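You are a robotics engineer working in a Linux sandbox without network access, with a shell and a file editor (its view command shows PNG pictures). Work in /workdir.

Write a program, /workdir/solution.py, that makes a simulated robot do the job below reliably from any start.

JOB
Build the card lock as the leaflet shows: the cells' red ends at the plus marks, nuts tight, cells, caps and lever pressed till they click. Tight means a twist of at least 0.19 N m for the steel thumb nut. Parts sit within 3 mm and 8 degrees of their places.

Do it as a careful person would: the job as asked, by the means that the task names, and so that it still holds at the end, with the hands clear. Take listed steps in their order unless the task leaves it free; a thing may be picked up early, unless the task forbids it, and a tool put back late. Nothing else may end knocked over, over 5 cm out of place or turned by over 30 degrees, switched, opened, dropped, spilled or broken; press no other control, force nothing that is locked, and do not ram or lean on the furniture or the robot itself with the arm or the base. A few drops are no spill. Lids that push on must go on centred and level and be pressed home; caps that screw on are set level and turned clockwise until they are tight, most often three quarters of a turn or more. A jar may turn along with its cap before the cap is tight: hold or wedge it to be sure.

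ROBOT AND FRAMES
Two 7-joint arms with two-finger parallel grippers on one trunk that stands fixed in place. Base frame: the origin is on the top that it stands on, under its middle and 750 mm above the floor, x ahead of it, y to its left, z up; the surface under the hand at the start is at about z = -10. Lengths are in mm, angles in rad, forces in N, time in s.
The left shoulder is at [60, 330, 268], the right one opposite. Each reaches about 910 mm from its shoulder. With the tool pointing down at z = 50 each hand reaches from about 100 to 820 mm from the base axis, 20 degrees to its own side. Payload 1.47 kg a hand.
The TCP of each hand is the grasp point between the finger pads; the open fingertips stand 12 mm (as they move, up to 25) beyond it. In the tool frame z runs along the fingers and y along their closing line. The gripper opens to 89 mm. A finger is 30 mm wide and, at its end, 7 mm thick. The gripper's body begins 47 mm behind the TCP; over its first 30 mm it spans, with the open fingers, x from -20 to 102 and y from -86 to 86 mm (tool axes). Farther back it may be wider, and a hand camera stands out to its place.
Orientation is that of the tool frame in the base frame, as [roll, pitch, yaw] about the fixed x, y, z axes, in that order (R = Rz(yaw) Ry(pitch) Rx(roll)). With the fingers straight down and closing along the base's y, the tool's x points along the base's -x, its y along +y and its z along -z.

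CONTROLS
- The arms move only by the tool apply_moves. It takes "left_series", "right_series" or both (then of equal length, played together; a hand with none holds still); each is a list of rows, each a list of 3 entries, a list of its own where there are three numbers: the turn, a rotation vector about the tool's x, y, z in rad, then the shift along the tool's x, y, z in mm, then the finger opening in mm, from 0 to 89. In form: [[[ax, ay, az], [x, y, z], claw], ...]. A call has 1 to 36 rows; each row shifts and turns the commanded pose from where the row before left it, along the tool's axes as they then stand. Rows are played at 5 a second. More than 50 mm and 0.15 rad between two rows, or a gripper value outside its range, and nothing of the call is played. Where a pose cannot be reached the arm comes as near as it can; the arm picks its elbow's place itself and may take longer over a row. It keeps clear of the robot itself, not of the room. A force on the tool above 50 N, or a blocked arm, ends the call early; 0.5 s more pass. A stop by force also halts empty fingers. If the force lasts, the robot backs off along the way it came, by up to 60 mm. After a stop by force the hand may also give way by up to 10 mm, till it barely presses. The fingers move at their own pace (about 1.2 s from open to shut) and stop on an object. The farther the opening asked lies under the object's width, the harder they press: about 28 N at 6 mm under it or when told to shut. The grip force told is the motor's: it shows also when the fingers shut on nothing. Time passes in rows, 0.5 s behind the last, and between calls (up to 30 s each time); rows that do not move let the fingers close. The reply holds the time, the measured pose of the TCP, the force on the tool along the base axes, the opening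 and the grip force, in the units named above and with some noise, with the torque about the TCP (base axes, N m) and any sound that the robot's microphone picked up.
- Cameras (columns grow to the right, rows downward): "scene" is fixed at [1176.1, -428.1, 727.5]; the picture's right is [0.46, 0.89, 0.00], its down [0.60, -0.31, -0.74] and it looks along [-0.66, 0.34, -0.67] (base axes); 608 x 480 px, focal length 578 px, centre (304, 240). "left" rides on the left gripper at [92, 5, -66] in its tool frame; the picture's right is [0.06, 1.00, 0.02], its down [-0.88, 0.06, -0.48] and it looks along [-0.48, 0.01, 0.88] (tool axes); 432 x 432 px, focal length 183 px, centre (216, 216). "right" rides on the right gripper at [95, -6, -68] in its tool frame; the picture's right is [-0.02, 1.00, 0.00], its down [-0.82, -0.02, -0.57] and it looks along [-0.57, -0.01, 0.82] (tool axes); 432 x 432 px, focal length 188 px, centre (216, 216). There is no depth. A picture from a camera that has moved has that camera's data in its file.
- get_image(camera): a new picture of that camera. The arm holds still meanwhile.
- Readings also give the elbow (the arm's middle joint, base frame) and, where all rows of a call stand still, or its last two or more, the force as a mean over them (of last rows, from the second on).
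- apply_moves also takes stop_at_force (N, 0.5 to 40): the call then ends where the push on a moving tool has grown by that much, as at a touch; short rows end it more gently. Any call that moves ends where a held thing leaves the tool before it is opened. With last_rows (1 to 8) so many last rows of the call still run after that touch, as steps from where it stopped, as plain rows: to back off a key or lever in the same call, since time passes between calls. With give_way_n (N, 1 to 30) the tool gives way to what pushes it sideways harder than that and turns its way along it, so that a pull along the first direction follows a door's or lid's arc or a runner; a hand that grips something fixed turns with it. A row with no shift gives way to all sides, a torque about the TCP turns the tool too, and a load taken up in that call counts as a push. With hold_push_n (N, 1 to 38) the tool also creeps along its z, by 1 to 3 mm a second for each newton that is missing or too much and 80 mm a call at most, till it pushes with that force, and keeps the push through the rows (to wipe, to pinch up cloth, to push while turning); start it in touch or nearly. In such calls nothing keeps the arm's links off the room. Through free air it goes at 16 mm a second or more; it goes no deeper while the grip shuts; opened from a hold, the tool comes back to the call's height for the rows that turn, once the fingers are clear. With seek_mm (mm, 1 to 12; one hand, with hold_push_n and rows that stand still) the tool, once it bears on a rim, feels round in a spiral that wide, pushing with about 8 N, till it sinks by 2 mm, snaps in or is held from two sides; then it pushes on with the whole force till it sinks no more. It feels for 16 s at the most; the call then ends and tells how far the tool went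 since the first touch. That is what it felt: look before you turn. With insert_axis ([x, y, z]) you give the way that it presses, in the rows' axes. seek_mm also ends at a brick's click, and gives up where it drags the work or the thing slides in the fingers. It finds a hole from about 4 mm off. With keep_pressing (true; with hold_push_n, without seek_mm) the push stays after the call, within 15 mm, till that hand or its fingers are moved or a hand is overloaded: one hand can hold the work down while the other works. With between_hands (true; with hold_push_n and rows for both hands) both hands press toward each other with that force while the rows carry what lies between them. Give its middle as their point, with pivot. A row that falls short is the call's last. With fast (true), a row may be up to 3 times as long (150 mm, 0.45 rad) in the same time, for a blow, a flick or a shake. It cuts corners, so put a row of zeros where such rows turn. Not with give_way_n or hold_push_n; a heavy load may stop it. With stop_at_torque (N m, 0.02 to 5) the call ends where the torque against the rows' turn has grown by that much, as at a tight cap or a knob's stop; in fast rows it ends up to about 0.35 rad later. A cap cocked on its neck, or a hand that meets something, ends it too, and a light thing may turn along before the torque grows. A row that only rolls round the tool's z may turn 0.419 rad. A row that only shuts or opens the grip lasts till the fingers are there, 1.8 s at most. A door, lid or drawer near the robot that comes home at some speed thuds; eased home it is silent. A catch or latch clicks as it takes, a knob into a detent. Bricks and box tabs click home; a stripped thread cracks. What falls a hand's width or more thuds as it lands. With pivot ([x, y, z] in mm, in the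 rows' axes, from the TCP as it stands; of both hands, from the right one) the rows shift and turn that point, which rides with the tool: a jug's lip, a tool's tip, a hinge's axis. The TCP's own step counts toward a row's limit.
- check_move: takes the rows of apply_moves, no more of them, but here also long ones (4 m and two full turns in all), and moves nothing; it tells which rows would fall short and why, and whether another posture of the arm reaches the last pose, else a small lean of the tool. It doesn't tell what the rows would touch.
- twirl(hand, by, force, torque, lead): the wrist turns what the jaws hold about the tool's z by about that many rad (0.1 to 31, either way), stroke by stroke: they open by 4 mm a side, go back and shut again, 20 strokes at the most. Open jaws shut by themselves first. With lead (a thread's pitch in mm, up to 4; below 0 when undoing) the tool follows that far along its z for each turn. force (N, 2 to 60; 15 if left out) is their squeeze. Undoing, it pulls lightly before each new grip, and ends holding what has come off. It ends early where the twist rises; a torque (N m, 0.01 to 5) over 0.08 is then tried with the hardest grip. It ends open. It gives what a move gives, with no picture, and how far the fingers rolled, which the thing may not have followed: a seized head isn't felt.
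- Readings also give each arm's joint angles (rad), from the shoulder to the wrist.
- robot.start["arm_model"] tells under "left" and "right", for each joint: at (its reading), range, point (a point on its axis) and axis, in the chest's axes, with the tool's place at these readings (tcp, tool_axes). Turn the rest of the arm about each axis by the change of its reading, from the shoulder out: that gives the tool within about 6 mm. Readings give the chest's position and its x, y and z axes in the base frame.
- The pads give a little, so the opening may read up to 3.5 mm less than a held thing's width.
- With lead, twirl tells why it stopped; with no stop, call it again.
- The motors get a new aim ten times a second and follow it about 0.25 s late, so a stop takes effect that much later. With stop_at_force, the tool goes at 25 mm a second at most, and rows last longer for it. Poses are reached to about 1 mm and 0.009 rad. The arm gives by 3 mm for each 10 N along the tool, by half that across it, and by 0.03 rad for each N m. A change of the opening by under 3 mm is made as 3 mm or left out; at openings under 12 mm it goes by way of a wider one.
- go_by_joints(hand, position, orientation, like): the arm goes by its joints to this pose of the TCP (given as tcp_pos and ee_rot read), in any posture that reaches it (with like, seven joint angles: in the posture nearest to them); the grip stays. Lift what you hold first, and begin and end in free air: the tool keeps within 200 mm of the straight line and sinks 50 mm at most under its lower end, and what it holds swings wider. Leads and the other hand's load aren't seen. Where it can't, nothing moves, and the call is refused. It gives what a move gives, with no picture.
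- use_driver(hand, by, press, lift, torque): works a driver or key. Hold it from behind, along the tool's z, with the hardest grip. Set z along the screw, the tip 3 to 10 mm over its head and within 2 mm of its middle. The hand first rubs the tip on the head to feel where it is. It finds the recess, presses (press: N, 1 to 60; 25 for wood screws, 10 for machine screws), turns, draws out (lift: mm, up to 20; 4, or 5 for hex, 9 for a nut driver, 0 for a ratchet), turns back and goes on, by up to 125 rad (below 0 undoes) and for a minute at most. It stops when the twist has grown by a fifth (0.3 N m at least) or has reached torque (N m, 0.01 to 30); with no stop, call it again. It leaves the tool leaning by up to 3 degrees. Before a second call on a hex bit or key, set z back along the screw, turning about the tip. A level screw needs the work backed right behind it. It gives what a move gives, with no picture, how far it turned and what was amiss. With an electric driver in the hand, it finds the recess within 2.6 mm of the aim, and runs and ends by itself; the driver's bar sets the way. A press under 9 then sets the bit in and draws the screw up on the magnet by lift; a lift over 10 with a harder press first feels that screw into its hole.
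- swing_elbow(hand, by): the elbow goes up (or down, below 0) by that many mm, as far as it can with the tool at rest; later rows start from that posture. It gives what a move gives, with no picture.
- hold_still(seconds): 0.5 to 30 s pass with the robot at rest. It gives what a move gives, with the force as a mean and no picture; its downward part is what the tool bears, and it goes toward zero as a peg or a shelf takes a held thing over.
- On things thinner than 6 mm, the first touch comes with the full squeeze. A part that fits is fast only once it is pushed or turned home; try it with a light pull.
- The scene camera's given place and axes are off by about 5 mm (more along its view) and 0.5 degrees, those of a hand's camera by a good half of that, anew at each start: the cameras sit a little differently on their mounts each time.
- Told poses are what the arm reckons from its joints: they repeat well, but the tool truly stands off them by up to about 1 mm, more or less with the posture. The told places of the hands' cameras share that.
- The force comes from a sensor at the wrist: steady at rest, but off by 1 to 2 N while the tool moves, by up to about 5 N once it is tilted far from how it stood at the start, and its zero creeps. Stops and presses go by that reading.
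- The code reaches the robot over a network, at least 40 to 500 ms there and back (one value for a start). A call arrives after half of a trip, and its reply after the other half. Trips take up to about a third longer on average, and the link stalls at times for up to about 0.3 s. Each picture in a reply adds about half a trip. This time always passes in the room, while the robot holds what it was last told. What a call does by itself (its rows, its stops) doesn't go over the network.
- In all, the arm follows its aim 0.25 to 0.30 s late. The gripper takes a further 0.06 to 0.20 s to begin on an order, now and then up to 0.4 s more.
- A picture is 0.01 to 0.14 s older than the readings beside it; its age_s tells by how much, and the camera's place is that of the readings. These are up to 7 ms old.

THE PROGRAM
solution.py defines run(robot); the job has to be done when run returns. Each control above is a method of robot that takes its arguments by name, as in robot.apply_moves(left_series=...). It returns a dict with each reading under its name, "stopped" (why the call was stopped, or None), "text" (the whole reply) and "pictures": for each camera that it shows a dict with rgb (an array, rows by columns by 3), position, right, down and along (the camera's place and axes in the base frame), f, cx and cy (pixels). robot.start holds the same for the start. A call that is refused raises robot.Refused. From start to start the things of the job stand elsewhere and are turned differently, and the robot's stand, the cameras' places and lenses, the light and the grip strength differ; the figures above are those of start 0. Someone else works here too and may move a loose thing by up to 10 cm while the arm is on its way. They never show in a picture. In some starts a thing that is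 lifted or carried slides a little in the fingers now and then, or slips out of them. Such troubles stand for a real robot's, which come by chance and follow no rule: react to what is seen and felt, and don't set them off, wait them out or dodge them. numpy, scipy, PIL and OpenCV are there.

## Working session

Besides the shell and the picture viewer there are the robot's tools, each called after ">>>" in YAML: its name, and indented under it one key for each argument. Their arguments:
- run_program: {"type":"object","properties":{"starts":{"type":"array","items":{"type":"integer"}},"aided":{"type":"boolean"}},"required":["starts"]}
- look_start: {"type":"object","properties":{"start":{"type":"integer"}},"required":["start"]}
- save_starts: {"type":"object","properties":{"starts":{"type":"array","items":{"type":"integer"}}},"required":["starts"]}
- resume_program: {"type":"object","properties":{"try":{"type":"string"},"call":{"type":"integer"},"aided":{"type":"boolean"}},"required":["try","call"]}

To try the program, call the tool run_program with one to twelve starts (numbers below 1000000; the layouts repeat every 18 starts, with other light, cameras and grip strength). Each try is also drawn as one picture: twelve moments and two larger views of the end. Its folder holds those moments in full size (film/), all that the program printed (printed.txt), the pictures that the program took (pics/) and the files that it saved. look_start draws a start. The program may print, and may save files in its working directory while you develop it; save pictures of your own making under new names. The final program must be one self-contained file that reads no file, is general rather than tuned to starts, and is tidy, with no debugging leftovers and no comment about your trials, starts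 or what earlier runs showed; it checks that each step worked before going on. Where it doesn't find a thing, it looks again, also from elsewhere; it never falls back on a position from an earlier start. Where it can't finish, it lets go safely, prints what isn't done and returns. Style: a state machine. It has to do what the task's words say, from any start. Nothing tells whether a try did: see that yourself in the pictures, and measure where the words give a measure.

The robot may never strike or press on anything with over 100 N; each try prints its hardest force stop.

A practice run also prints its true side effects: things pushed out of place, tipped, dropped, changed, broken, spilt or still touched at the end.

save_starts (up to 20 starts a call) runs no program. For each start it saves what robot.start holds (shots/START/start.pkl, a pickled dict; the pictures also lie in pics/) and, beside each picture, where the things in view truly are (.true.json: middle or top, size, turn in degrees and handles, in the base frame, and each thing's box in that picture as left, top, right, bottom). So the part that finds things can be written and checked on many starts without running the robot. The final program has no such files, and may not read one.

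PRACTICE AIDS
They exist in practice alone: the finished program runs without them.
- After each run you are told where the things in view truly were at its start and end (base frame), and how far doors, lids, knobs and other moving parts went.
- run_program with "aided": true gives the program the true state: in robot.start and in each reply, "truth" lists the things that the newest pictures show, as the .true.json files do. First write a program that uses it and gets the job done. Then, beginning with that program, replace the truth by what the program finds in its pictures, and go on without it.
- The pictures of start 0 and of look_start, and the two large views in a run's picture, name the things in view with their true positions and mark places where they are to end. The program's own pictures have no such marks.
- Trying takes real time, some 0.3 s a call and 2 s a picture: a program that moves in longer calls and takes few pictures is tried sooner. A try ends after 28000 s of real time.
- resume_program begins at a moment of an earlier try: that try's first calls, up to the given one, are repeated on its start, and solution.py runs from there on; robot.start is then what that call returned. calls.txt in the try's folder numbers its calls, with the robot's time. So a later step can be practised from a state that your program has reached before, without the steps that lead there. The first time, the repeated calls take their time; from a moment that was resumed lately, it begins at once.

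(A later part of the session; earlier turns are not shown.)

```bash
cd /workdir && ls . src dev runs && wc -l src/*.py && cat src/a_geom.py src/b_solid.py src/c_kit.py
```

```text
.:
ba.py
crops.py
dev
mont.py
ortho0.py
pics
runs
shots
solution.py
src
start0
tab.py
v

dev:
base0.py
cal.pkl
cal10.pkl
fitch.py
fitp.py
lib.py
ref10.pkl
t1.py
t2.py
t3.py
tfail.py
tsearch.py
tsteel.py
vis0.py

runs:
002_start9
004_start9
005_start9
006_start2
007_start2
008_start13
008_start2
009_start2
010_start0
010_start1
010_start11
010_start13
010_start15
010_start17
010_start3
010_start4
010_start5
010_start6
010_start7
010_start8
011_start7

src:
a_geom.py
b_solid.py
c_kit.py
d_sight.py
e_arm.py
f_bench.py
  112 src/a_geom.py
  140 src/b_solid.py
   93 src/c_kit.py
  325 src/d_sight.py
  136 src/e_arm.py
  230 src/f_bench.py
 1036 total
"""Builds the card lock that the leaflet shows, with two arms and their hand cameras.

Lengths are in mm, angles in rad, forces in N. A pose is a 4 x 4 matrix.
"""
import itertools
from dataclasses import dataclass, field

import cv2
import numpy as np
from scipy import ndimage
from scipy.spatial.transform import Rotation

# ---------------------------------------------------------------------------
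# Poses
# ---------------------------------------------------------------------------

X, Y, Z = np.eye(3)
ORIGIN = np.zeros(3)


def shift(x, y=None, z=None):
    """The pose that shifts by a vector, or by x, y and z."""
    pose = np.eye(4)
    pose[:3, 3] = x if y is None else (x, y, z)
    return pose


def turn(vector):
    """The pose that turns by a rotation vector."""
    pose = np.eye(4)
    pose[:3, :3] = cv2.Rodrigues(np.asarray(vector, float))[0]
    return pose


def frame(x, y, z, origin):
    pose = np.eye(4)
    pose[:3] = np.column_stack([x, y, z, origin])
    return pose


def inverse(pose):
    return frame(*pose[:3, :3], -pose[:3, :3].T @ pose[:3, 3])


def place(pose, points):
    """Points given in the pose's frame, as seen from outside it."""
    return np.asarray(points, float) @ pose[:3, :3].T + pose[:3, 3]


def rotvec(pose):
    return Rotation.from_matrix(pose[:3, :3]).as_rotvec()


def swing(pose, vector, about=None):
    """The pose turned by an outer rotation vector about a point, by default its own origin."""
    about = pose[:3, 3] if about is None else about
    return shift(about) @ turn(vector) @ shift(-about) @ pose


def length(vectors):
    return np.linalg.norm(vectors, axis=-1)


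def unit(vectors):
    return vectors / np.maximum(length(vectors), 1e-9)[..., None]


def arc(a, b):
    """The rotation vector that takes direction a to direction b the shortest way."""
    axis = np.cross(a, b)
    if length(axis) < 1e-9:
        return ORIGIN if a @ b > 0 else np.pi * across(a)[0]
    return unit(axis) * np.arctan2(length(axis), a @ b)


def across(axis):
    """Two unit vectors square to an axis and to each other."""
    first = unit(np.cross(axis, X if abs(axis[0]) < 0.8 else Y))
    return first, np.cross(axis, first)


def skew(v):
    return np.array([[0, -v[2], v[1]], [v[2], 0, -v[0]], [-v[1], v[0], 0]])


def spaced(low, high, step):
    """The middles of equal pieces, each about a step long, between two values."""
    count = max(1, round((high - low) / step))
    return low + (np.arange(count) + 0.5) * (high - low) / count


def fan(count, whole=2 * np.pi):
    return np.arange(count) * whole / count

def thinned(rows, most):
    """At most so many of the rows, evenly picked."""
    if len(rows) <= most:
        return rows
    return rows[np.sort((np.arange(most) * 0.618034 % 1 * len(rows)).astype(int))]


def lattice(reach, step):
    """The points of a square grid that lie within a circle."""
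    line = np.arange(-int(reach / step), int(reach / step) + 1) * step
    points = np.array(list(itertools.product(line, line)), float)
    return points[length(points) <= reach + step / 2]


def ramp(values, zero, one):
    return np.clip((values - zero) / (one - zero), 0, 1)



# ---------------------------------------------------------------------------
# Shapes made of convex solids
# ---------------------------------------------------------------------------

EDGE_STEP = 1.5
SKIN_STEP = 3.0
RATED_POINTS = 600


@dataclass
class Solid:
    """A convex body. A flat one is a print or a hole on another's face."""
    planes: np.ndarray
    edges: np.ndarray
    tangents: np.ndarray
    skin: np.ndarray
    paint: str
    barrel: tuple = None
    flat: bool = False


def box(middle, size, paint):
    middle, half = np.array(middle, float), np.array(size) / 2
    axes = np.eye(3)
    planes = [[*(sign * axes[i]), sign * middle[i] + half[i]] for i in range(3) for sign in (-1, 1)]
    sides = [(-h, h) if h else (0,) for h in half]
    edges, tangents, skin = [], [], []
    for i, j, k in ((0, 1, 2), (1, 2, 0), (2, 0, 1)):
        if half[i] > 1:
            run = spaced(-half[i] + 0.7, half[i] - 0.7, max(EDGE_STEP, half[i] / 30))
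            for a, b in itertools.product(sides[j], sides[k]):
                edges += list(middle + a * axes[j] + b * axes[k] + np.outer(run, axes[i]))
                tangents += [axes[i]] * len(run)
        grid = [spaced(-half[n], half[n], max(SKIN_STEP, half[n] / 25)) for n in (j, k)]
        skin += [middle + a * axes[i] + b * axes[j] + c * axes[k]
                 for a, b, c in itertools.product(sides[i], *grid)]
    return Solid(np.array(planes), np.array(edges), np.array(tangents), np.array(skin), paint,
                 flat=half.min() == 0)


def rod(foot, axis, height, radius, paint, top_radius=None):
    """A cylinder or blunt cone; a disc where it has no height."""
    foot = np.array(foot, float)
    top_radius = radius if top_radius is None else top_radius
    slope = (radius - top_radius) / height if height else 0.0
    u, v = across(axis)

    def spokes(count):
        return np.outer(np.cos(fan(count)), u) + np.outer(np.sin(fan(count)), v)

    def ring(level, r, step):
        return foot + level * axis + r * spokes(max(8, round(2 * np.pi * r / step)))

    normals = unit(spokes(16) + slope * axis)
    planes = np.vstack([np.c_[normals, (normals * (foot + 0.99 * radius * spokes(16))).sum(1)],
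                        [*-axis, -axis @ foot], [*axis, axis @ foot + height]])
    ends = {0.0: radius, float(height): top_radius}.items()
    edges = np.vstack([ring(level, r, EDGE_STEP) for level, r in ends])
    skin = [ring(level, r, SKIN_STEP) for level, rim in ends for r in spaced(0, rim, SKIN_STEP)]
    if height:
        skin += [ring(level, radius - slope * level, SKIN_STEP) for level in spaced(0, height, SKIN_STEP)]
    return Solid(planes, edges, unit(np.cross(axis, edges - foot)), np.vstack(skin), paint,
                 (foot, axis, height, radius, slope) if height > 2 else None, flat=not height)


def disc(middle, radius, paint, axis=Z):
    return rod(middle, axis, 0, radius, paint)


class Shape:
    """A thing's outline and painted skin, at the size that its kit has."""

    def __init__(self, solids, scale=1.0):
        bodies = [s for s in solids if not s.flat]
        self.scale = scale
        self.planes = (np.vstack([s.planes for s in bodies]) * [1, 1, 1, scale]).astype(np.float32)
        self.firsts = np.cumsum([0] + [len(s.planes) for s in bodies[:-1]])
        self.barrels = [s.barrel for s in bodies if s.barrel]
        self.edges = np.vstack([s.edges for s in solids]) * scale
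        self.tangents = np.vstack([s.tangents for s in solids])
        skin, paints = [], []
        for n, solid in enumerate(solids):
            bare = np.ones(len(solid.skin), bool)
            for other in solids[n + 1:] + ([] if solid.flat else solids[:n]):
                bare &= (solid.skin @ other.planes[:, :3].T - other.planes[:, 3]).max(1) > 0.4
            skin.append(solid.skin[bare])
            paints += [solid.paint] * bare.sum()
        skin, paints = np.vstack(skin) * scale, np.array(paints)
        self.hull = np.vstack([skin, self.edges[::2]])
        self.paints = [paint for paint in dict.fromkeys(paints) if paint]
        patches = [thinned(skin[paints == paint], 160) for paint in self.paints]
        self.skin = np.vstack(patches)
        self.patches = np.repeat(np.arange(len(patches)), [len(patch) for patch in patches])
        self.low, self.high = self.edges.min(0), self.edges.max(0)
        self.middle = (self.low + self.high) / 2
        self.radius = length(self.edges - self.middle).max()
        self.usual = len(self.outline(np.array([90.0, 70.0, 300.0]), RATED_POINTS)[0])

    def gap(self, points):
        """About how far each point lies outside the shape; below 0 inside."""
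        heights = self.planes[:, :3] @ points.T.astype(np.float32) - self.planes[:, 3:]
        return np.maximum.reduceat(heights, self.firsts).min(0)

    def meets(self, starts, ends, grown=0.0):
        """The share of each straight way at which it first meets the shape; 1 where it does not."""
        normals = self.planes[:, :3]
        room = self.planes[:, 3:] + np.float32(grown) - normals @ starts.T.astype(np.float32)
        rate = normals @ (ends - starts).T.astype(np.float32)
        cross = room / np.where(rate == 0, np.float32(1e-9), rate)
        enter = np.maximum(np.maximum.reduceat(np.where(rate < 0, cross, 0), self.firsts), 0)
        leave = np.minimum.reduceat(np.where(rate >= 0, cross, 1), self.firsts)
        return np.where(enter < np.minimum(leave, 1), enter, 1).min(0)

    def hides(self, points, eye, grown=-0.3):
        """For each point, whether the shape lies between it and the eye."""
        return self.meets(points, eye, grown) < 1

    def may_hide(self, points, eye):
        """Like hides, but quick and rough: it goes by the shape's bounding box."""
        way = np.where(eye == points, 1e-9, eye - points)
        first, second = (self.low - 1 - points) / way, (self.high + 1 - points) / way
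        return np.maximum(np.minimum(first, second).max(1), 0) < np.maximum(first, second).min(1)

    def outline(self, eye, most=9999):
        """The points and directions of the edges that show from an eye."""
        points, tangents = [self.edges], [self.tangents]
        for foot, axis, height, radius, slope in self.barrels:
            sideways = np.cross(axis, eye / self.scale - foot)
            cosine = radius / max(length(sideways), 1e-6)
            if cosine < 0.9:
                levels = spaced(0.5, height - 0.5, EDGE_STEP)[:, None]
                for sign in (-1, 1):
                    spoke = cosine * np.cross(unit(sideways), axis) + sign * np.sqrt(1 - cosine ** 2) * unit(sideways)
                    points.append((foot + levels * axis + (radius - slope * levels) * spoke) * self.scale)
                    tangents.append(np.tile(unit(axis - slope * spoke), (len(levels), 1)))
        points, tangents = thinned(np.vstack(points), most), thinned(np.vstack(tangents), most)
        shows = ~self.hides(points, eye)
        return points[shows], tangents[shows]

# ---------------------------------------------------------------------------
# The kit, at its nominal size
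#
# The chassis' frame has its origin under the middle of the wooden base, x toward the lever's
# end and z up. Each part's frame is parallel to it once the part is built in.
# ---------------------------------------------------------------------------

SIGNS = (-1, 1)
BEDS = [(x, y) for x in (-96, -40) for y in (-13.5, 13.5)]
STUDS = (-131, 131)
LENS_X, READER_X, MOTOR_X, SPINDLE_X = -20, 20, 63, 100
TABLE_TOP, PLATE_TOP, BED_TOP, COVER_TOP = -12, 33, 35, 60


def chassis_solids():
    solids = [box((0, 0, 15), (318.5, 88.7, 30), "wood"), box((0, 0, 31.5), (281, 49.5, 3), "steel")]
    for x, y in BEDS:
        solids += [box((x, y, 33.9), (49.7, 8, 1.8), "black"), box((x + 9, y, 34.8), (8.4, 8, 0), "red")]
        solids += [box((x + 18 * a, y + 9.1 * b, 37.4), (6, 2.8, 8.8), "black") for a in SIGNS for b in SIGNS]
        solids += [box((x + 26.7 * a, y, 38.9), (1.4, 9.8, 11.8), "brass") for a in SIGNS]
    for a in SIGNS:
        solids += [rod((READER_X + 21 * a, -14 * a, 33), Z, 1.8, 5, "brass"),
                   rod((READER_X + 21 * a, -14 * a, 34.8), Z, 6.2, 1.9, "brass"),
                   rod((READER_X + 21 * a, 14 * a, 33), Z, 1.8, 4, "brass")]
        for x, inner in ((MOTOR_X, 17.5), (SPINDLE_X, 37.4)):
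            solids += [box((x + a * (inner + 1.7) / 2, 0, 35.9), (1.7, 40.8, 5.8), "steel"),
                       box((x, 19.55 * a, 35.9), (inner + 3.4, 1.7, 5.8), "steel")]
    for x in STUDS:
        solids += [rod((x, 0, 33), Z, 23.5, 4.8, "steel"), rod((x, 0, 56.5), Z, 20.5, 2.9, "steel")]
    return solids


def board_solids():
    """The green board that the chassis is fixed on, with its wooden holders."""
    return [box((0, -45.3, -6), (700, 330, 12), "green"), box((300, 65, 7), (21.2, 21.2, 14), "wood"),
            box((310, -135, 13.5), (12.2, 27.6, 27), "wood"), rod((210, -135, 0), Z, 14, 5.2, "wood"),
            rod((-225, -145, 0), Z, 4, 11, "wood"),
            *[box((x, y + 9.8 * a, 1), (24, 4, 2), "wood") for x in (-300, -215) for y in (15, 75) for a in SIGNS]]


def rings(level, *paints):
    """Concentric prints on a level face, given from the outside in as (radius, paint)."""
    return [disc((0, 0, level), radius, paint) for radius, paint in paints]


SOLIDS = {
    "board": board_solids(),
    "chassis": chassis_solids(),
    "cell": [rod((-24.1, 0, 0), X, 34.7, 7.3, "blue"), rod((10.6, 0, 0), X, 13.5, 7.3, "red")],
    "circuit": [box((0, 0, 0.75), (54, 42, 1.5), "green"), box((0, 0, 8.75), (23.2, 23.2, 14.5), "black"),
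                *rings(16, (10.6, "brass"), (6.8, "black")),
                *[disc((21 * a, -14 * a, 1.5), 2.7, "") for a in SIGNS],
                *[box((20 * a, y * a, 2.4), (8, 4, 1.8), "black") for a in SIGNS for y in (0.5, 7.5, 14.5)]],
    "motor": [box((0, 0, 8), (15.9, 35.7, 16), "orange"), rod((0, -11.25, 16), Y, 22.5, 5.3, "steel")],
    "cassette": [box((0, 0, 8), (35.7, 35.7, 16), "brass"),
                 *rings(16, (16.06, ""), (11.86, "brass"), (9.42, ""), (7.47, "brass"), (4.3, "black"))],
    "spindle": [box((0, 0, 26), (7.8, 7.8, 52), "steel")],
    "cover": [box((0, 0, 15), (289.4, 58, 30), "bronze"),
              *[disc((x, 0, 30), radius, "black") for x, radius in
                ((STUDS[0], 3.7), (STUDS[1], 3.7), (LENS_X, 4.3), (READER_X, 12.07), (SPINDLE_X, 7.1))]],
    "nut": [rod(ORIGIN, Z, 6, 7, "steel"), rod((0, 0, 6), Z, 9, 12.9, "steel"),
            *rings(0, (3.25, "black")), *rings(15, (3.25, "black"))],
    "cap": [rod(ORIGIN, Z, 3.5, 11.3, "black"), rod((0, 0, 3.5), Z, 8.25, 19.9, "black"),
            rod((0, 0, 11.75), Z, 2.25, 19.9, "black", 18),
            *rings(14, (13.15, "steel"), (11.5, "black"), (9.15, "steel"), (7.5, "black"),
                   (5.13, "steel"), (3.47, "black"))],
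    "lens": [rod(ORIGIN, Z, 3.3, 3.7, "lime"), rod((0, 0, 3.3), Z, 8.1, 8, "lime"),
             rod((0, 0, 11.4), Z, 2.6, 8, "lime", 6.1)],
    "lever": [rod(ORIGIN, Z, 45.6, 12, "steel"), rod((0, 0, 35.6), -Y, 107, 9, "steel"), *rings(0, (6, "black"))],
}


# How each thing may lie, the likeliest first: its turn from upright, and after how much of a
# further turn about the vertical it looks the same.
WHOLE, HALF, QUARTER = 2 * np.pi, np.pi, np.pi / 2
RESTS = {
    "chassis": [(ORIGIN, WHOLE)],
    "cell": [(ORIGIN, WHOLE)],
    "circuit": [(ORIGIN, HALF), (HALF * X, HALF)],
    "motor": [(ORIGIN, HALF), (QUARTER * Y, WHOLE)],
    "cassette": [(ORIGIN, QUARTER), (QUARTER * X, WHOLE), (HALF * X, QUARTER)],
    "spindle": [(ORIGIN, QUARTER), (QUARTER * X, HALF)],
    "cover": [(ORIGIN, WHOLE)],
    "nut": [(ORIGIN, 0), (HALF * X, 0), (0.75 * X, WHOLE), (QUARTER * X, WHOLE)],
    "cap": [(ORIGIN, 0), (HALF * X, 0)],
    "lens": [(ORIGIN, 0), (HALF * X, 0), (0.65 * X, WHOLE), (QUARTER * X, WHOLE)],
    "lever": [(QUARTER * Y, WHOLE), (-QUARTER * Y, WHOLE), (ORIGIN, WHOLE), (HALF * Y, WHOLE)],
}

# What catches the eye on a long thing: a point of it, and the paint there.
LANDMARKS = {"chassis": ((-68, 0, 35), "red"), "cover": ((READER_X, 0, 30), "bronze"), "lever": ((0, 0, 23), "steel")}
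```

```bash
cd /workdir && cat src/d_sight.py
```

```text
# ---------------------------------------------------------------------------
# Pictures, and how shapes are fitted to them
# ---------------------------------------------------------------------------

def fingertip(opening):
    """How far the fingertips stand beyond the TCP: the fingers swing on 55 mm links."""
    return np.sqrt(55.0 ** 2 - (opening / 2 - 9.0) ** 2) - 29.9


def hand_boxes(opening):
    """The hand as boxes in the tool's frame, each by its lowest and its highest corner."""
    finger = np.array([[(-15, 0, -13), (15, 7, 0)], [(-15.5, 0, -45), (15.5, 12.5, -13)],
                       [(-16, 2, -57), (16, 26, -45)], [(-16, 4, -90), (16, 44, -57)]])
    finger += (0, opening / 2, fingertip(opening))
    body = [[(-26, -56, -90), (33, 56, -44)], [(-39, -55, -190), (39, 55, -90)], [(-58, -22, -116), (-30, 22, -78)],
            [(33, -15, -125), (75, 15, -80)], [(72, -23, -100), (115, 23, -58)]]
    return np.vstack([finger, np.sort(finger * (1, -1, 1), axis=1), body])


def corners(low, high):
    return np.array(list(itertools.product(*zip(low, high))))


def told_pose(picture):
    pose = frame(picture["right"], picture["down"], picture["along"], picture["position"])
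    return shift(pose[:3, 3]) @ turn(rotvec(pose))


def slack(shifts, turns, axes=np.eye(3)):
    """The covariance of a pose that may be off by so much along and about the given axes."""
    both = np.kron(np.eye(2), axes[:3, :3])
    return both @ np.diag(np.r_[np.broadcast_to(shifts, 3), np.broadcast_to(turns, 3)] ** 2) @ both.T


def sample(image, pixels, method=cv2.INTER_LINEAR):
    """An image's values at a table of pixel positions."""
    if not pixels.size:
        return np.zeros(pixels.shape[:2] + image.shape[2:], image.dtype)
    return cv2.remap(image, pixels.astype(np.float32), None, method, borderMode=cv2.BORDER_REPLICATE)


def grain(image):
    """For each pixel, the doubled direction of the edge there, scaled from 0 to 1 by its strength."""
    levels = np.log(image + 20)
    levels -= 0.8 * blurred(levels, 2.5)
    dx, dy = (cv2.Scharr(levels, -1, *order, scale=1 / 32) for order in ((1, 0), (0, 1)))
    tensor = np.dstack([(dy * dy - dx * dx).sum(2), -2 * (dx * dy).sum(2), (dx * dx + dy * dy).sum(2)])
    floor = 0.4 * blurred(tensor[..., 2], 1.5) + 3 * np.median(tensor[::3, ::3, 2]) + 0.015 ** 2
    return tensor[..., :2] / (tensor[..., 2] + floor)[..., None]


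def doubled(runs):
    x, y = runs[..., 0], runs[..., 1]
    return (np.stack([x * x - y * y, 2 * x * y], -1) / (x * x + y * y + 1e-9)[..., None]).astype(np.float32)


def blurred(image, sigma):
    return cv2.GaussianBlur(image, (0, 0), sigma) if sigma else image


def colour_cast(image):
    """The logarithmic tint of the picture's grey things."""
    pixels = image[::3, ::3].reshape(-1, 3)
    tints = np.log(pixels[(pixels.min(1) > 50) & (pixels.max(1) < 250)])
    tints -= tints.mean(1, keepdims=True)
    cast = np.zeros(3)
    for reach in (0.15, 0.1, 0.06, 0.04, 0.04):
        cast = np.median(np.vstack([cast, tints[length(tints - cast) < reach]]), axis=0)
    return cast


HUES = {"red": (-25, 14), "orange": (14, 30), "wood": (24, 41), "bronze": (26, 43), "brass": (28, 54),
        "lime": (110, 142), "green": (132, 165), "blue": (195, 225)}


def likeness(image, paint):
    """For each pixel of a picture without a cast, from 0 to 1, how much it looks like a paint."""
    levels = np.log(image + 100).astype(np.float32)
    chroma = levels.max(2) - levels.min(2)
    if paint == "black":
        light = levels.mean(2)
        return ramp(light - cv2.blur(light, (41, 41)), -0.02, -0.15)
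    if paint == "steel":
        return ramp(chroma, 0.22, 0.1) * ramp(levels @ np.float32([-0.55, 1, -0.45]), 0.07, 0.03)
    low, high = HUES[paint]
    hue = cv2.cvtColor(levels, cv2.COLOR_RGB2HSV)[..., 0]
    beyond = np.abs((hue - (low + high) / 2 + 180) % 360 - 180) - (high - low) / 2
    return ramp(beyond, 10, 0) * ramp(chroma, 0.11, 0.2)


class Camera:
    """A hand's camera. It truly sits at its told pose times fix."""

    def __init__(self, picture, tool):
        self.mount = inverse(tool) @ told_pose(picture)
        self.fix = np.eye(4)
        self.casts = []


class View:
    """A picture of a hand's camera."""

    def __init__(self, picture, camera, opening):
        self.camera, self.opening = camera, opening
        self.told = told_pose(picture)
        self.tool = self.told @ inverse(camera.mount)
        self.focal = picture["f"]
        self.centre = np.array([picture["cx"], picture["cy"]]) - 0.5
        self.image = blurred(np.asarray(picture["rgb"], np.float32), 0.6)
        self.layers = {}
        camera.casts.append(colour_cast(self.image))
        self.align()

    def layer(self, name, blur=0):
        """The picture's grain, its colour without the cast, or its likeness to a paint."""
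        if (name, blur) not in self.layers:
            if blur:
                layer = blurred(self.layer(name), blur)
            elif name == "grain":
                layer = grain(self.image)
            elif name == "colour":
                layer = self.image / np.exp(np.median(self.camera.casts, axis=0)).astype(np.float32)
            else:
                layer = likeness(self.layer("colour"), name)
            self.layers[name, blur] = layer
        return self.layers[name, blur]

    def align(self):
        """Takes over the camera's fix, and masks the hand."""
        self.pose = self.told @ self.camera.fix
        self.eye, self.inward = self.pose[:3, 3], inverse(self.pose)
        clear = np.zeros(self.image.shape[:2], np.uint8)
        clear[2:-2, 2:-2] = 1
        for low, high in hand_boxes(self.opening)[:9]:
            self.blot(clear, place(self.tool, corners(low, high)))
        self.clear = clear

    def blot(self, mask, points):
        """Clears the pixels of a convex body, and of a rim about it, from a mask."""
        points = points[place(self.inward, points)[:, 2] > 10]
        if len(points):
            outline = cv2.convexHull(np.round(self.project(points)).astype(np.int32))
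            cv2.fillConvexPoly(mask, outline, 0)
            cv2.polylines(mask, [outline], True, 0, 3)

    def mask(self, screens):
        """The pixels that show neither the hand nor any of the screens."""
        mask = self.clear.copy()
        for shape, pose in screens:
            self.blot(mask, place(pose, shape.edges))
        return mask

    def project(self, points):
        local = place(self.inward, points)
        return np.clip(local[..., :2] / np.maximum(local[..., 2:], 1) * self.focal + self.centre, -9e3, 9e3)

    def shows(self, points, screens=()):
        """For each point, whether it is in the picture, behind neither the hand nor a screen."""
        shows = sample(self.clear, self.project(points)[None], cv2.INTER_NEAREST)[0] > 0
        for shape, pose in screens:
            inward = inverse(pose)
            local, eye = place(inward, points), place(inward, self.eye)
            doubtful = shows & shape.may_hide(local, eye)
            if doubtful.any():
                shows[doubtful] = ~shape.hides(local[doubtful], eye, 0.3)
        return shows

    def outline(self, shape, pose, screens=(), most=9999):
        """The shape's edge points that show, their pixels, and the edges' runs in the picture and in the shape."""
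        points, tangents = shape.outline(place(inverse(pose), self.eye), most)
        points, ahead = place(pose, points), place(pose, points + tangents)
        shows = self.shows(points, screens)
        pixels = self.project(points[shows])
        return points[shows], pixels, self.project(ahead[shows]) - pixels, tangents[shows]

    def match(self, shape, pose, reach, screens=()):
        """Pairs the shape's outline with the picture's edges, up to about reach pixels off.

        Gives the points, how their pixels move across the edge as they move, how far the edges
        lie off, and a weight for each.
        """
        points, pixels, runs, _ = self.outline(shape, pose, screens)
        if not len(points):
            return points, points, np.zeros(0), np.zeros(0)
        normals = unit(runs[:, ::-1] * (1, -1))
        steps = np.arange(-int(4 * reach + 3), int(4 * reach + 3) + 1) / 2
        profiles = sample(self.image, pixels[:, None] + steps[:, None] * normals[:, None], cv2.INTER_CUBIC)
        slopes = length(profiles[:, 2:] - profiles[:, :-2]) / (profiles.mean((1, 2))[:, None] + 20)
        peaks = (slopes[:, 1:-1] > slopes[:, 2:]) & (slopes[:, 1:-1] >= slopes[:, :-2])
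        best = (peaks * slopes[:, 1:-1] * np.exp(-0.5 * (steps[2:-2] / reach) ** 2)).argmax(1)
        rows = np.arange(len(best))
        before, peak, after = (slopes[rows, best + n] * peaks[rows, best] for n in range(3))
        offsets = steps[best + 2] + 0.25 * (before - after) / np.minimum(before - 2 * peak + after, -1e-6)
        weights = peak ** 2 / (peak ** 2 + 0.1 ** 2) / (1 + (offsets / (0.6 * reach)) ** 2) ** 2
        return points, self.rates(points, normals), offsets, weights * np.minimum(length(runs), 2)

    def match_pieces(self, shape, pose, reach):
        """Like match, but from farther off: it slides whole pieces of the outline over the picture."""
        points, pixels, runs, _ = self.outline(shape, pose)
        normals = unit(runs[:, ::-1] * (1, -1))
        offsets, weights = np.zeros(len(points)), np.zeros(len(points))
        pieces = np.round(place(inverse(pose), points)[:, 0] / 110)
        slides = lattice(reach, 1)
        for piece in (pieces == n for n in np.unique(pieces)):
            found = sample(self.layer("grain"), pixels[piece] + slides[:, None])
            scores = (found * doubled(runs[piece])).sum(2).mean(1)
            offsets[piece] = normals[piece] @ slides[scores.argmax()]
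            weights[piece] = 0.1 * max(0.0, scores.max()) * (piece.sum() > 150)
        return points, self.rates(points, normals), offsets, weights

    def rates(self, points, normals):
        """How fast each point's pixel moves along a direction in the picture as the point moves."""
        local = place(self.inward, points)
        rates = np.c_[normals, -(normals * local[:, :2]).sum(1) / local[:, 2]] * self.focal / local[:, 2:]
        return rates @ self.pose[:3, :3].T


def balanced(tangents):
    """Weights for edge points that give the rarer directions more say."""
    groups = np.abs(tangents).argmax(1)
    weights = (np.bincount(groups, minlength=3)[groups] + 0.03 * len(groups)) ** -0.6
    return weights / weights.sum()


@dataclass
class Rating:
    """How well a shape's edges and paints agree with pictures, each up to 1, and how much of it shows."""
    edges: float
    paints: float
    share: float

    @property
    def merit(self):
        return (self.edges + 0.3 * np.minimum(self.paints - 0.7, 0.1 * (self.paints - 0.7))) * min(self.share, 1.1) ** 0.4


def rate(shape, pose, views, screens=(), twists=np.zeros((1, 6)), blur=0):
    """The rating of a pose, or one that holds a value for each of its twists."""
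    middle = place(pose, shape.middle)
    turns = Rotation.from_rotvec(twists[:, 3:]).as_matrix()
    sums = np.zeros((len(shape.paints) + 1, len(twists)))
    counts = np.zeros(len(sums))
    for view in views:
        points, _, runs, tangents = view.outline(shape, pose, screens, RATED_POINTS)
        skin = place(pose, shape.skin)
        shows = view.shows(skin, screens) & ~shape.hides(shape.skin, place(inverse(pose), view.eye))
        arms = (np.vstack([points, skin[shows]]) - middle).T.astype(np.float32)
        local = ((view.inward[:3, :3] @ turns).astype(np.float32) @ arms
                 + place(view.inward, middle + twists[:, :3]).astype(np.float32)[..., None])
        pixels = (local[:, :2] / np.maximum(local[:, 2:], 1)).transpose(0, 2, 1) * view.focal + view.centre
        if len(points):
            found = sample(view.layer("grain", blur), pixels[:, :len(points)])
            sums[0] += np.tensordot(found, doubled(runs) * balanced(tangents)[:, None] * len(points))
            counts[0] += len(points)
        for n, paint in enumerate(shape.paints):
            patch = pixels[:, len(points):][:, shape.patches[shows] == n]
            sums[n + 1] += sample(view.layer(paint, blur / 2), patch).sum(1)
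            counts[n + 1] += patch.shape[1]
    says = np.minimum(counts[1:], 40) * np.where(np.arange(len(shape.paints)), 1, 2)
    paints = says @ (sums[1:] / (counts[1:, None] + 2)) / max(says.sum(), 1)
    return Rating(np.squeeze(sums[0] / (counts[0] + 10))[()], np.squeeze(paints)[()],
                  counts[0] / shape.usual / max(len(views), 1))


def anneal(shape, pose, views, doubt, screens=()):
    """The pose of the best merit that a narrowing random search finds about a pose."""
    dice = np.random.default_rng(0)
    for n, blur in enumerate((2, 2, 1, 1, 0) if np.trace(doubt) > 9 else (1, 1, 0, 0)):
        twists = dice.multivariate_normal(np.zeros(6), doubt, 160) * 0.65 ** n * np.linspace(0, 1, 160)[:, None] ** 0.3
        best = np.argsort(rate(shape, pose, views, screens, twists, blur).merit)[-3:]
        pose = nudge(pose, np.average(twists[best], axis=0, weights=(1, 2, 4)), place(pose, shape.middle))
    return pose


def nudge(pose, twist, about):
    return shift(twist[:3]) @ swing(pose, twist[3:6], about)


def fit(shape, guess, views, doubt, reaches=(2, 1.5, 1, 1, 0.8), screens=()):
    """The pose near a guess, whose covariance is the doubt, at which the shape's edges fit the views."""
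    middle = place(guess, shape.middle)
    wobble = slack(0.2, 0.001) * (len(views) > 1)
    stiffness = np.linalg.inv(doubt)
    twist = np.zeros(6)
    for reach in reaches:
        normal, pull = stiffness.copy(), -stiffness @ twist
        for view in views:
            points, rates, offsets, weights = view.match(shape, nudge(guess, twist, middle), reach, screens)
            rates = np.c_[rates, np.cross(points - middle - twist[:3], rates)]
            own = (rates.T * weights) @ rates
            trust = np.linalg.inv(np.eye(6) + own @ wobble)
            normal += trust @ own
            pull += trust @ (rates.T * weights) @ offsets
        twist += 1.2 * np.linalg.solve(normal, pull)
    return nudge(guess, twist, middle)


def calibrate(pose, scale, views):
    """Fits the chassis' level pose, the kit's scale and the cameras' fixes to views of the chassis."""
    cameras = list(dict.fromkeys(view.camera for view in views))
    wobble = slack(0.3, 0.001)
    for reach in (12, 6, 3, 1.5, 1, 1, 0.8, 0.8):
        shape = Shape(SOLIDS["chassis"], scale)
        normal = np.diag(np.r_[10, 10, 10, 0.1, 0.02, [3, 3, 3, 0.01, 0.01, 0.01] * len(cameras)] ** -2.0)
        pull = np.zeros(len(normal))
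        for view in views:
            points, rates, offsets, weights = (view.match_pieces if reach > 2 else view.match)(shape, pose, reach)
            arms = points - pose[:3, 3]
            own = -np.c_[rates @ view.pose[:3, :3], np.cross(points - view.eye, rates) @ view.pose[:3, :3]]
            table = np.column_stack([rates, np.cross(arms, rates)[:, 2], (arms * rates).sum(1),
                                     *[own * (camera is view.camera) for camera in cameras], offsets])
            shared = (own.T * weights) @ table
            sums = (table.T * weights) @ table - shared.T @ np.linalg.solve(
                (own.T * weights) @ own + np.linalg.inv(wobble), shared)
            normal += sums[:-1, :-1]
            pull += sums[:-1, -1]
        step = 1.1 * np.linalg.solve(normal, pull)
        pose, scale = shift(step[:3]) @ swing(pose, step[3] * Z), scale * (1 + step[4])
        for camera, twist in zip(cameras, step[5:].reshape(-1, 6)):
            camera.fix = camera.fix @ shift(twist[:3]) @ turn(twist[3:])
        for view in views:
            view.align()
    return pose, scale
```

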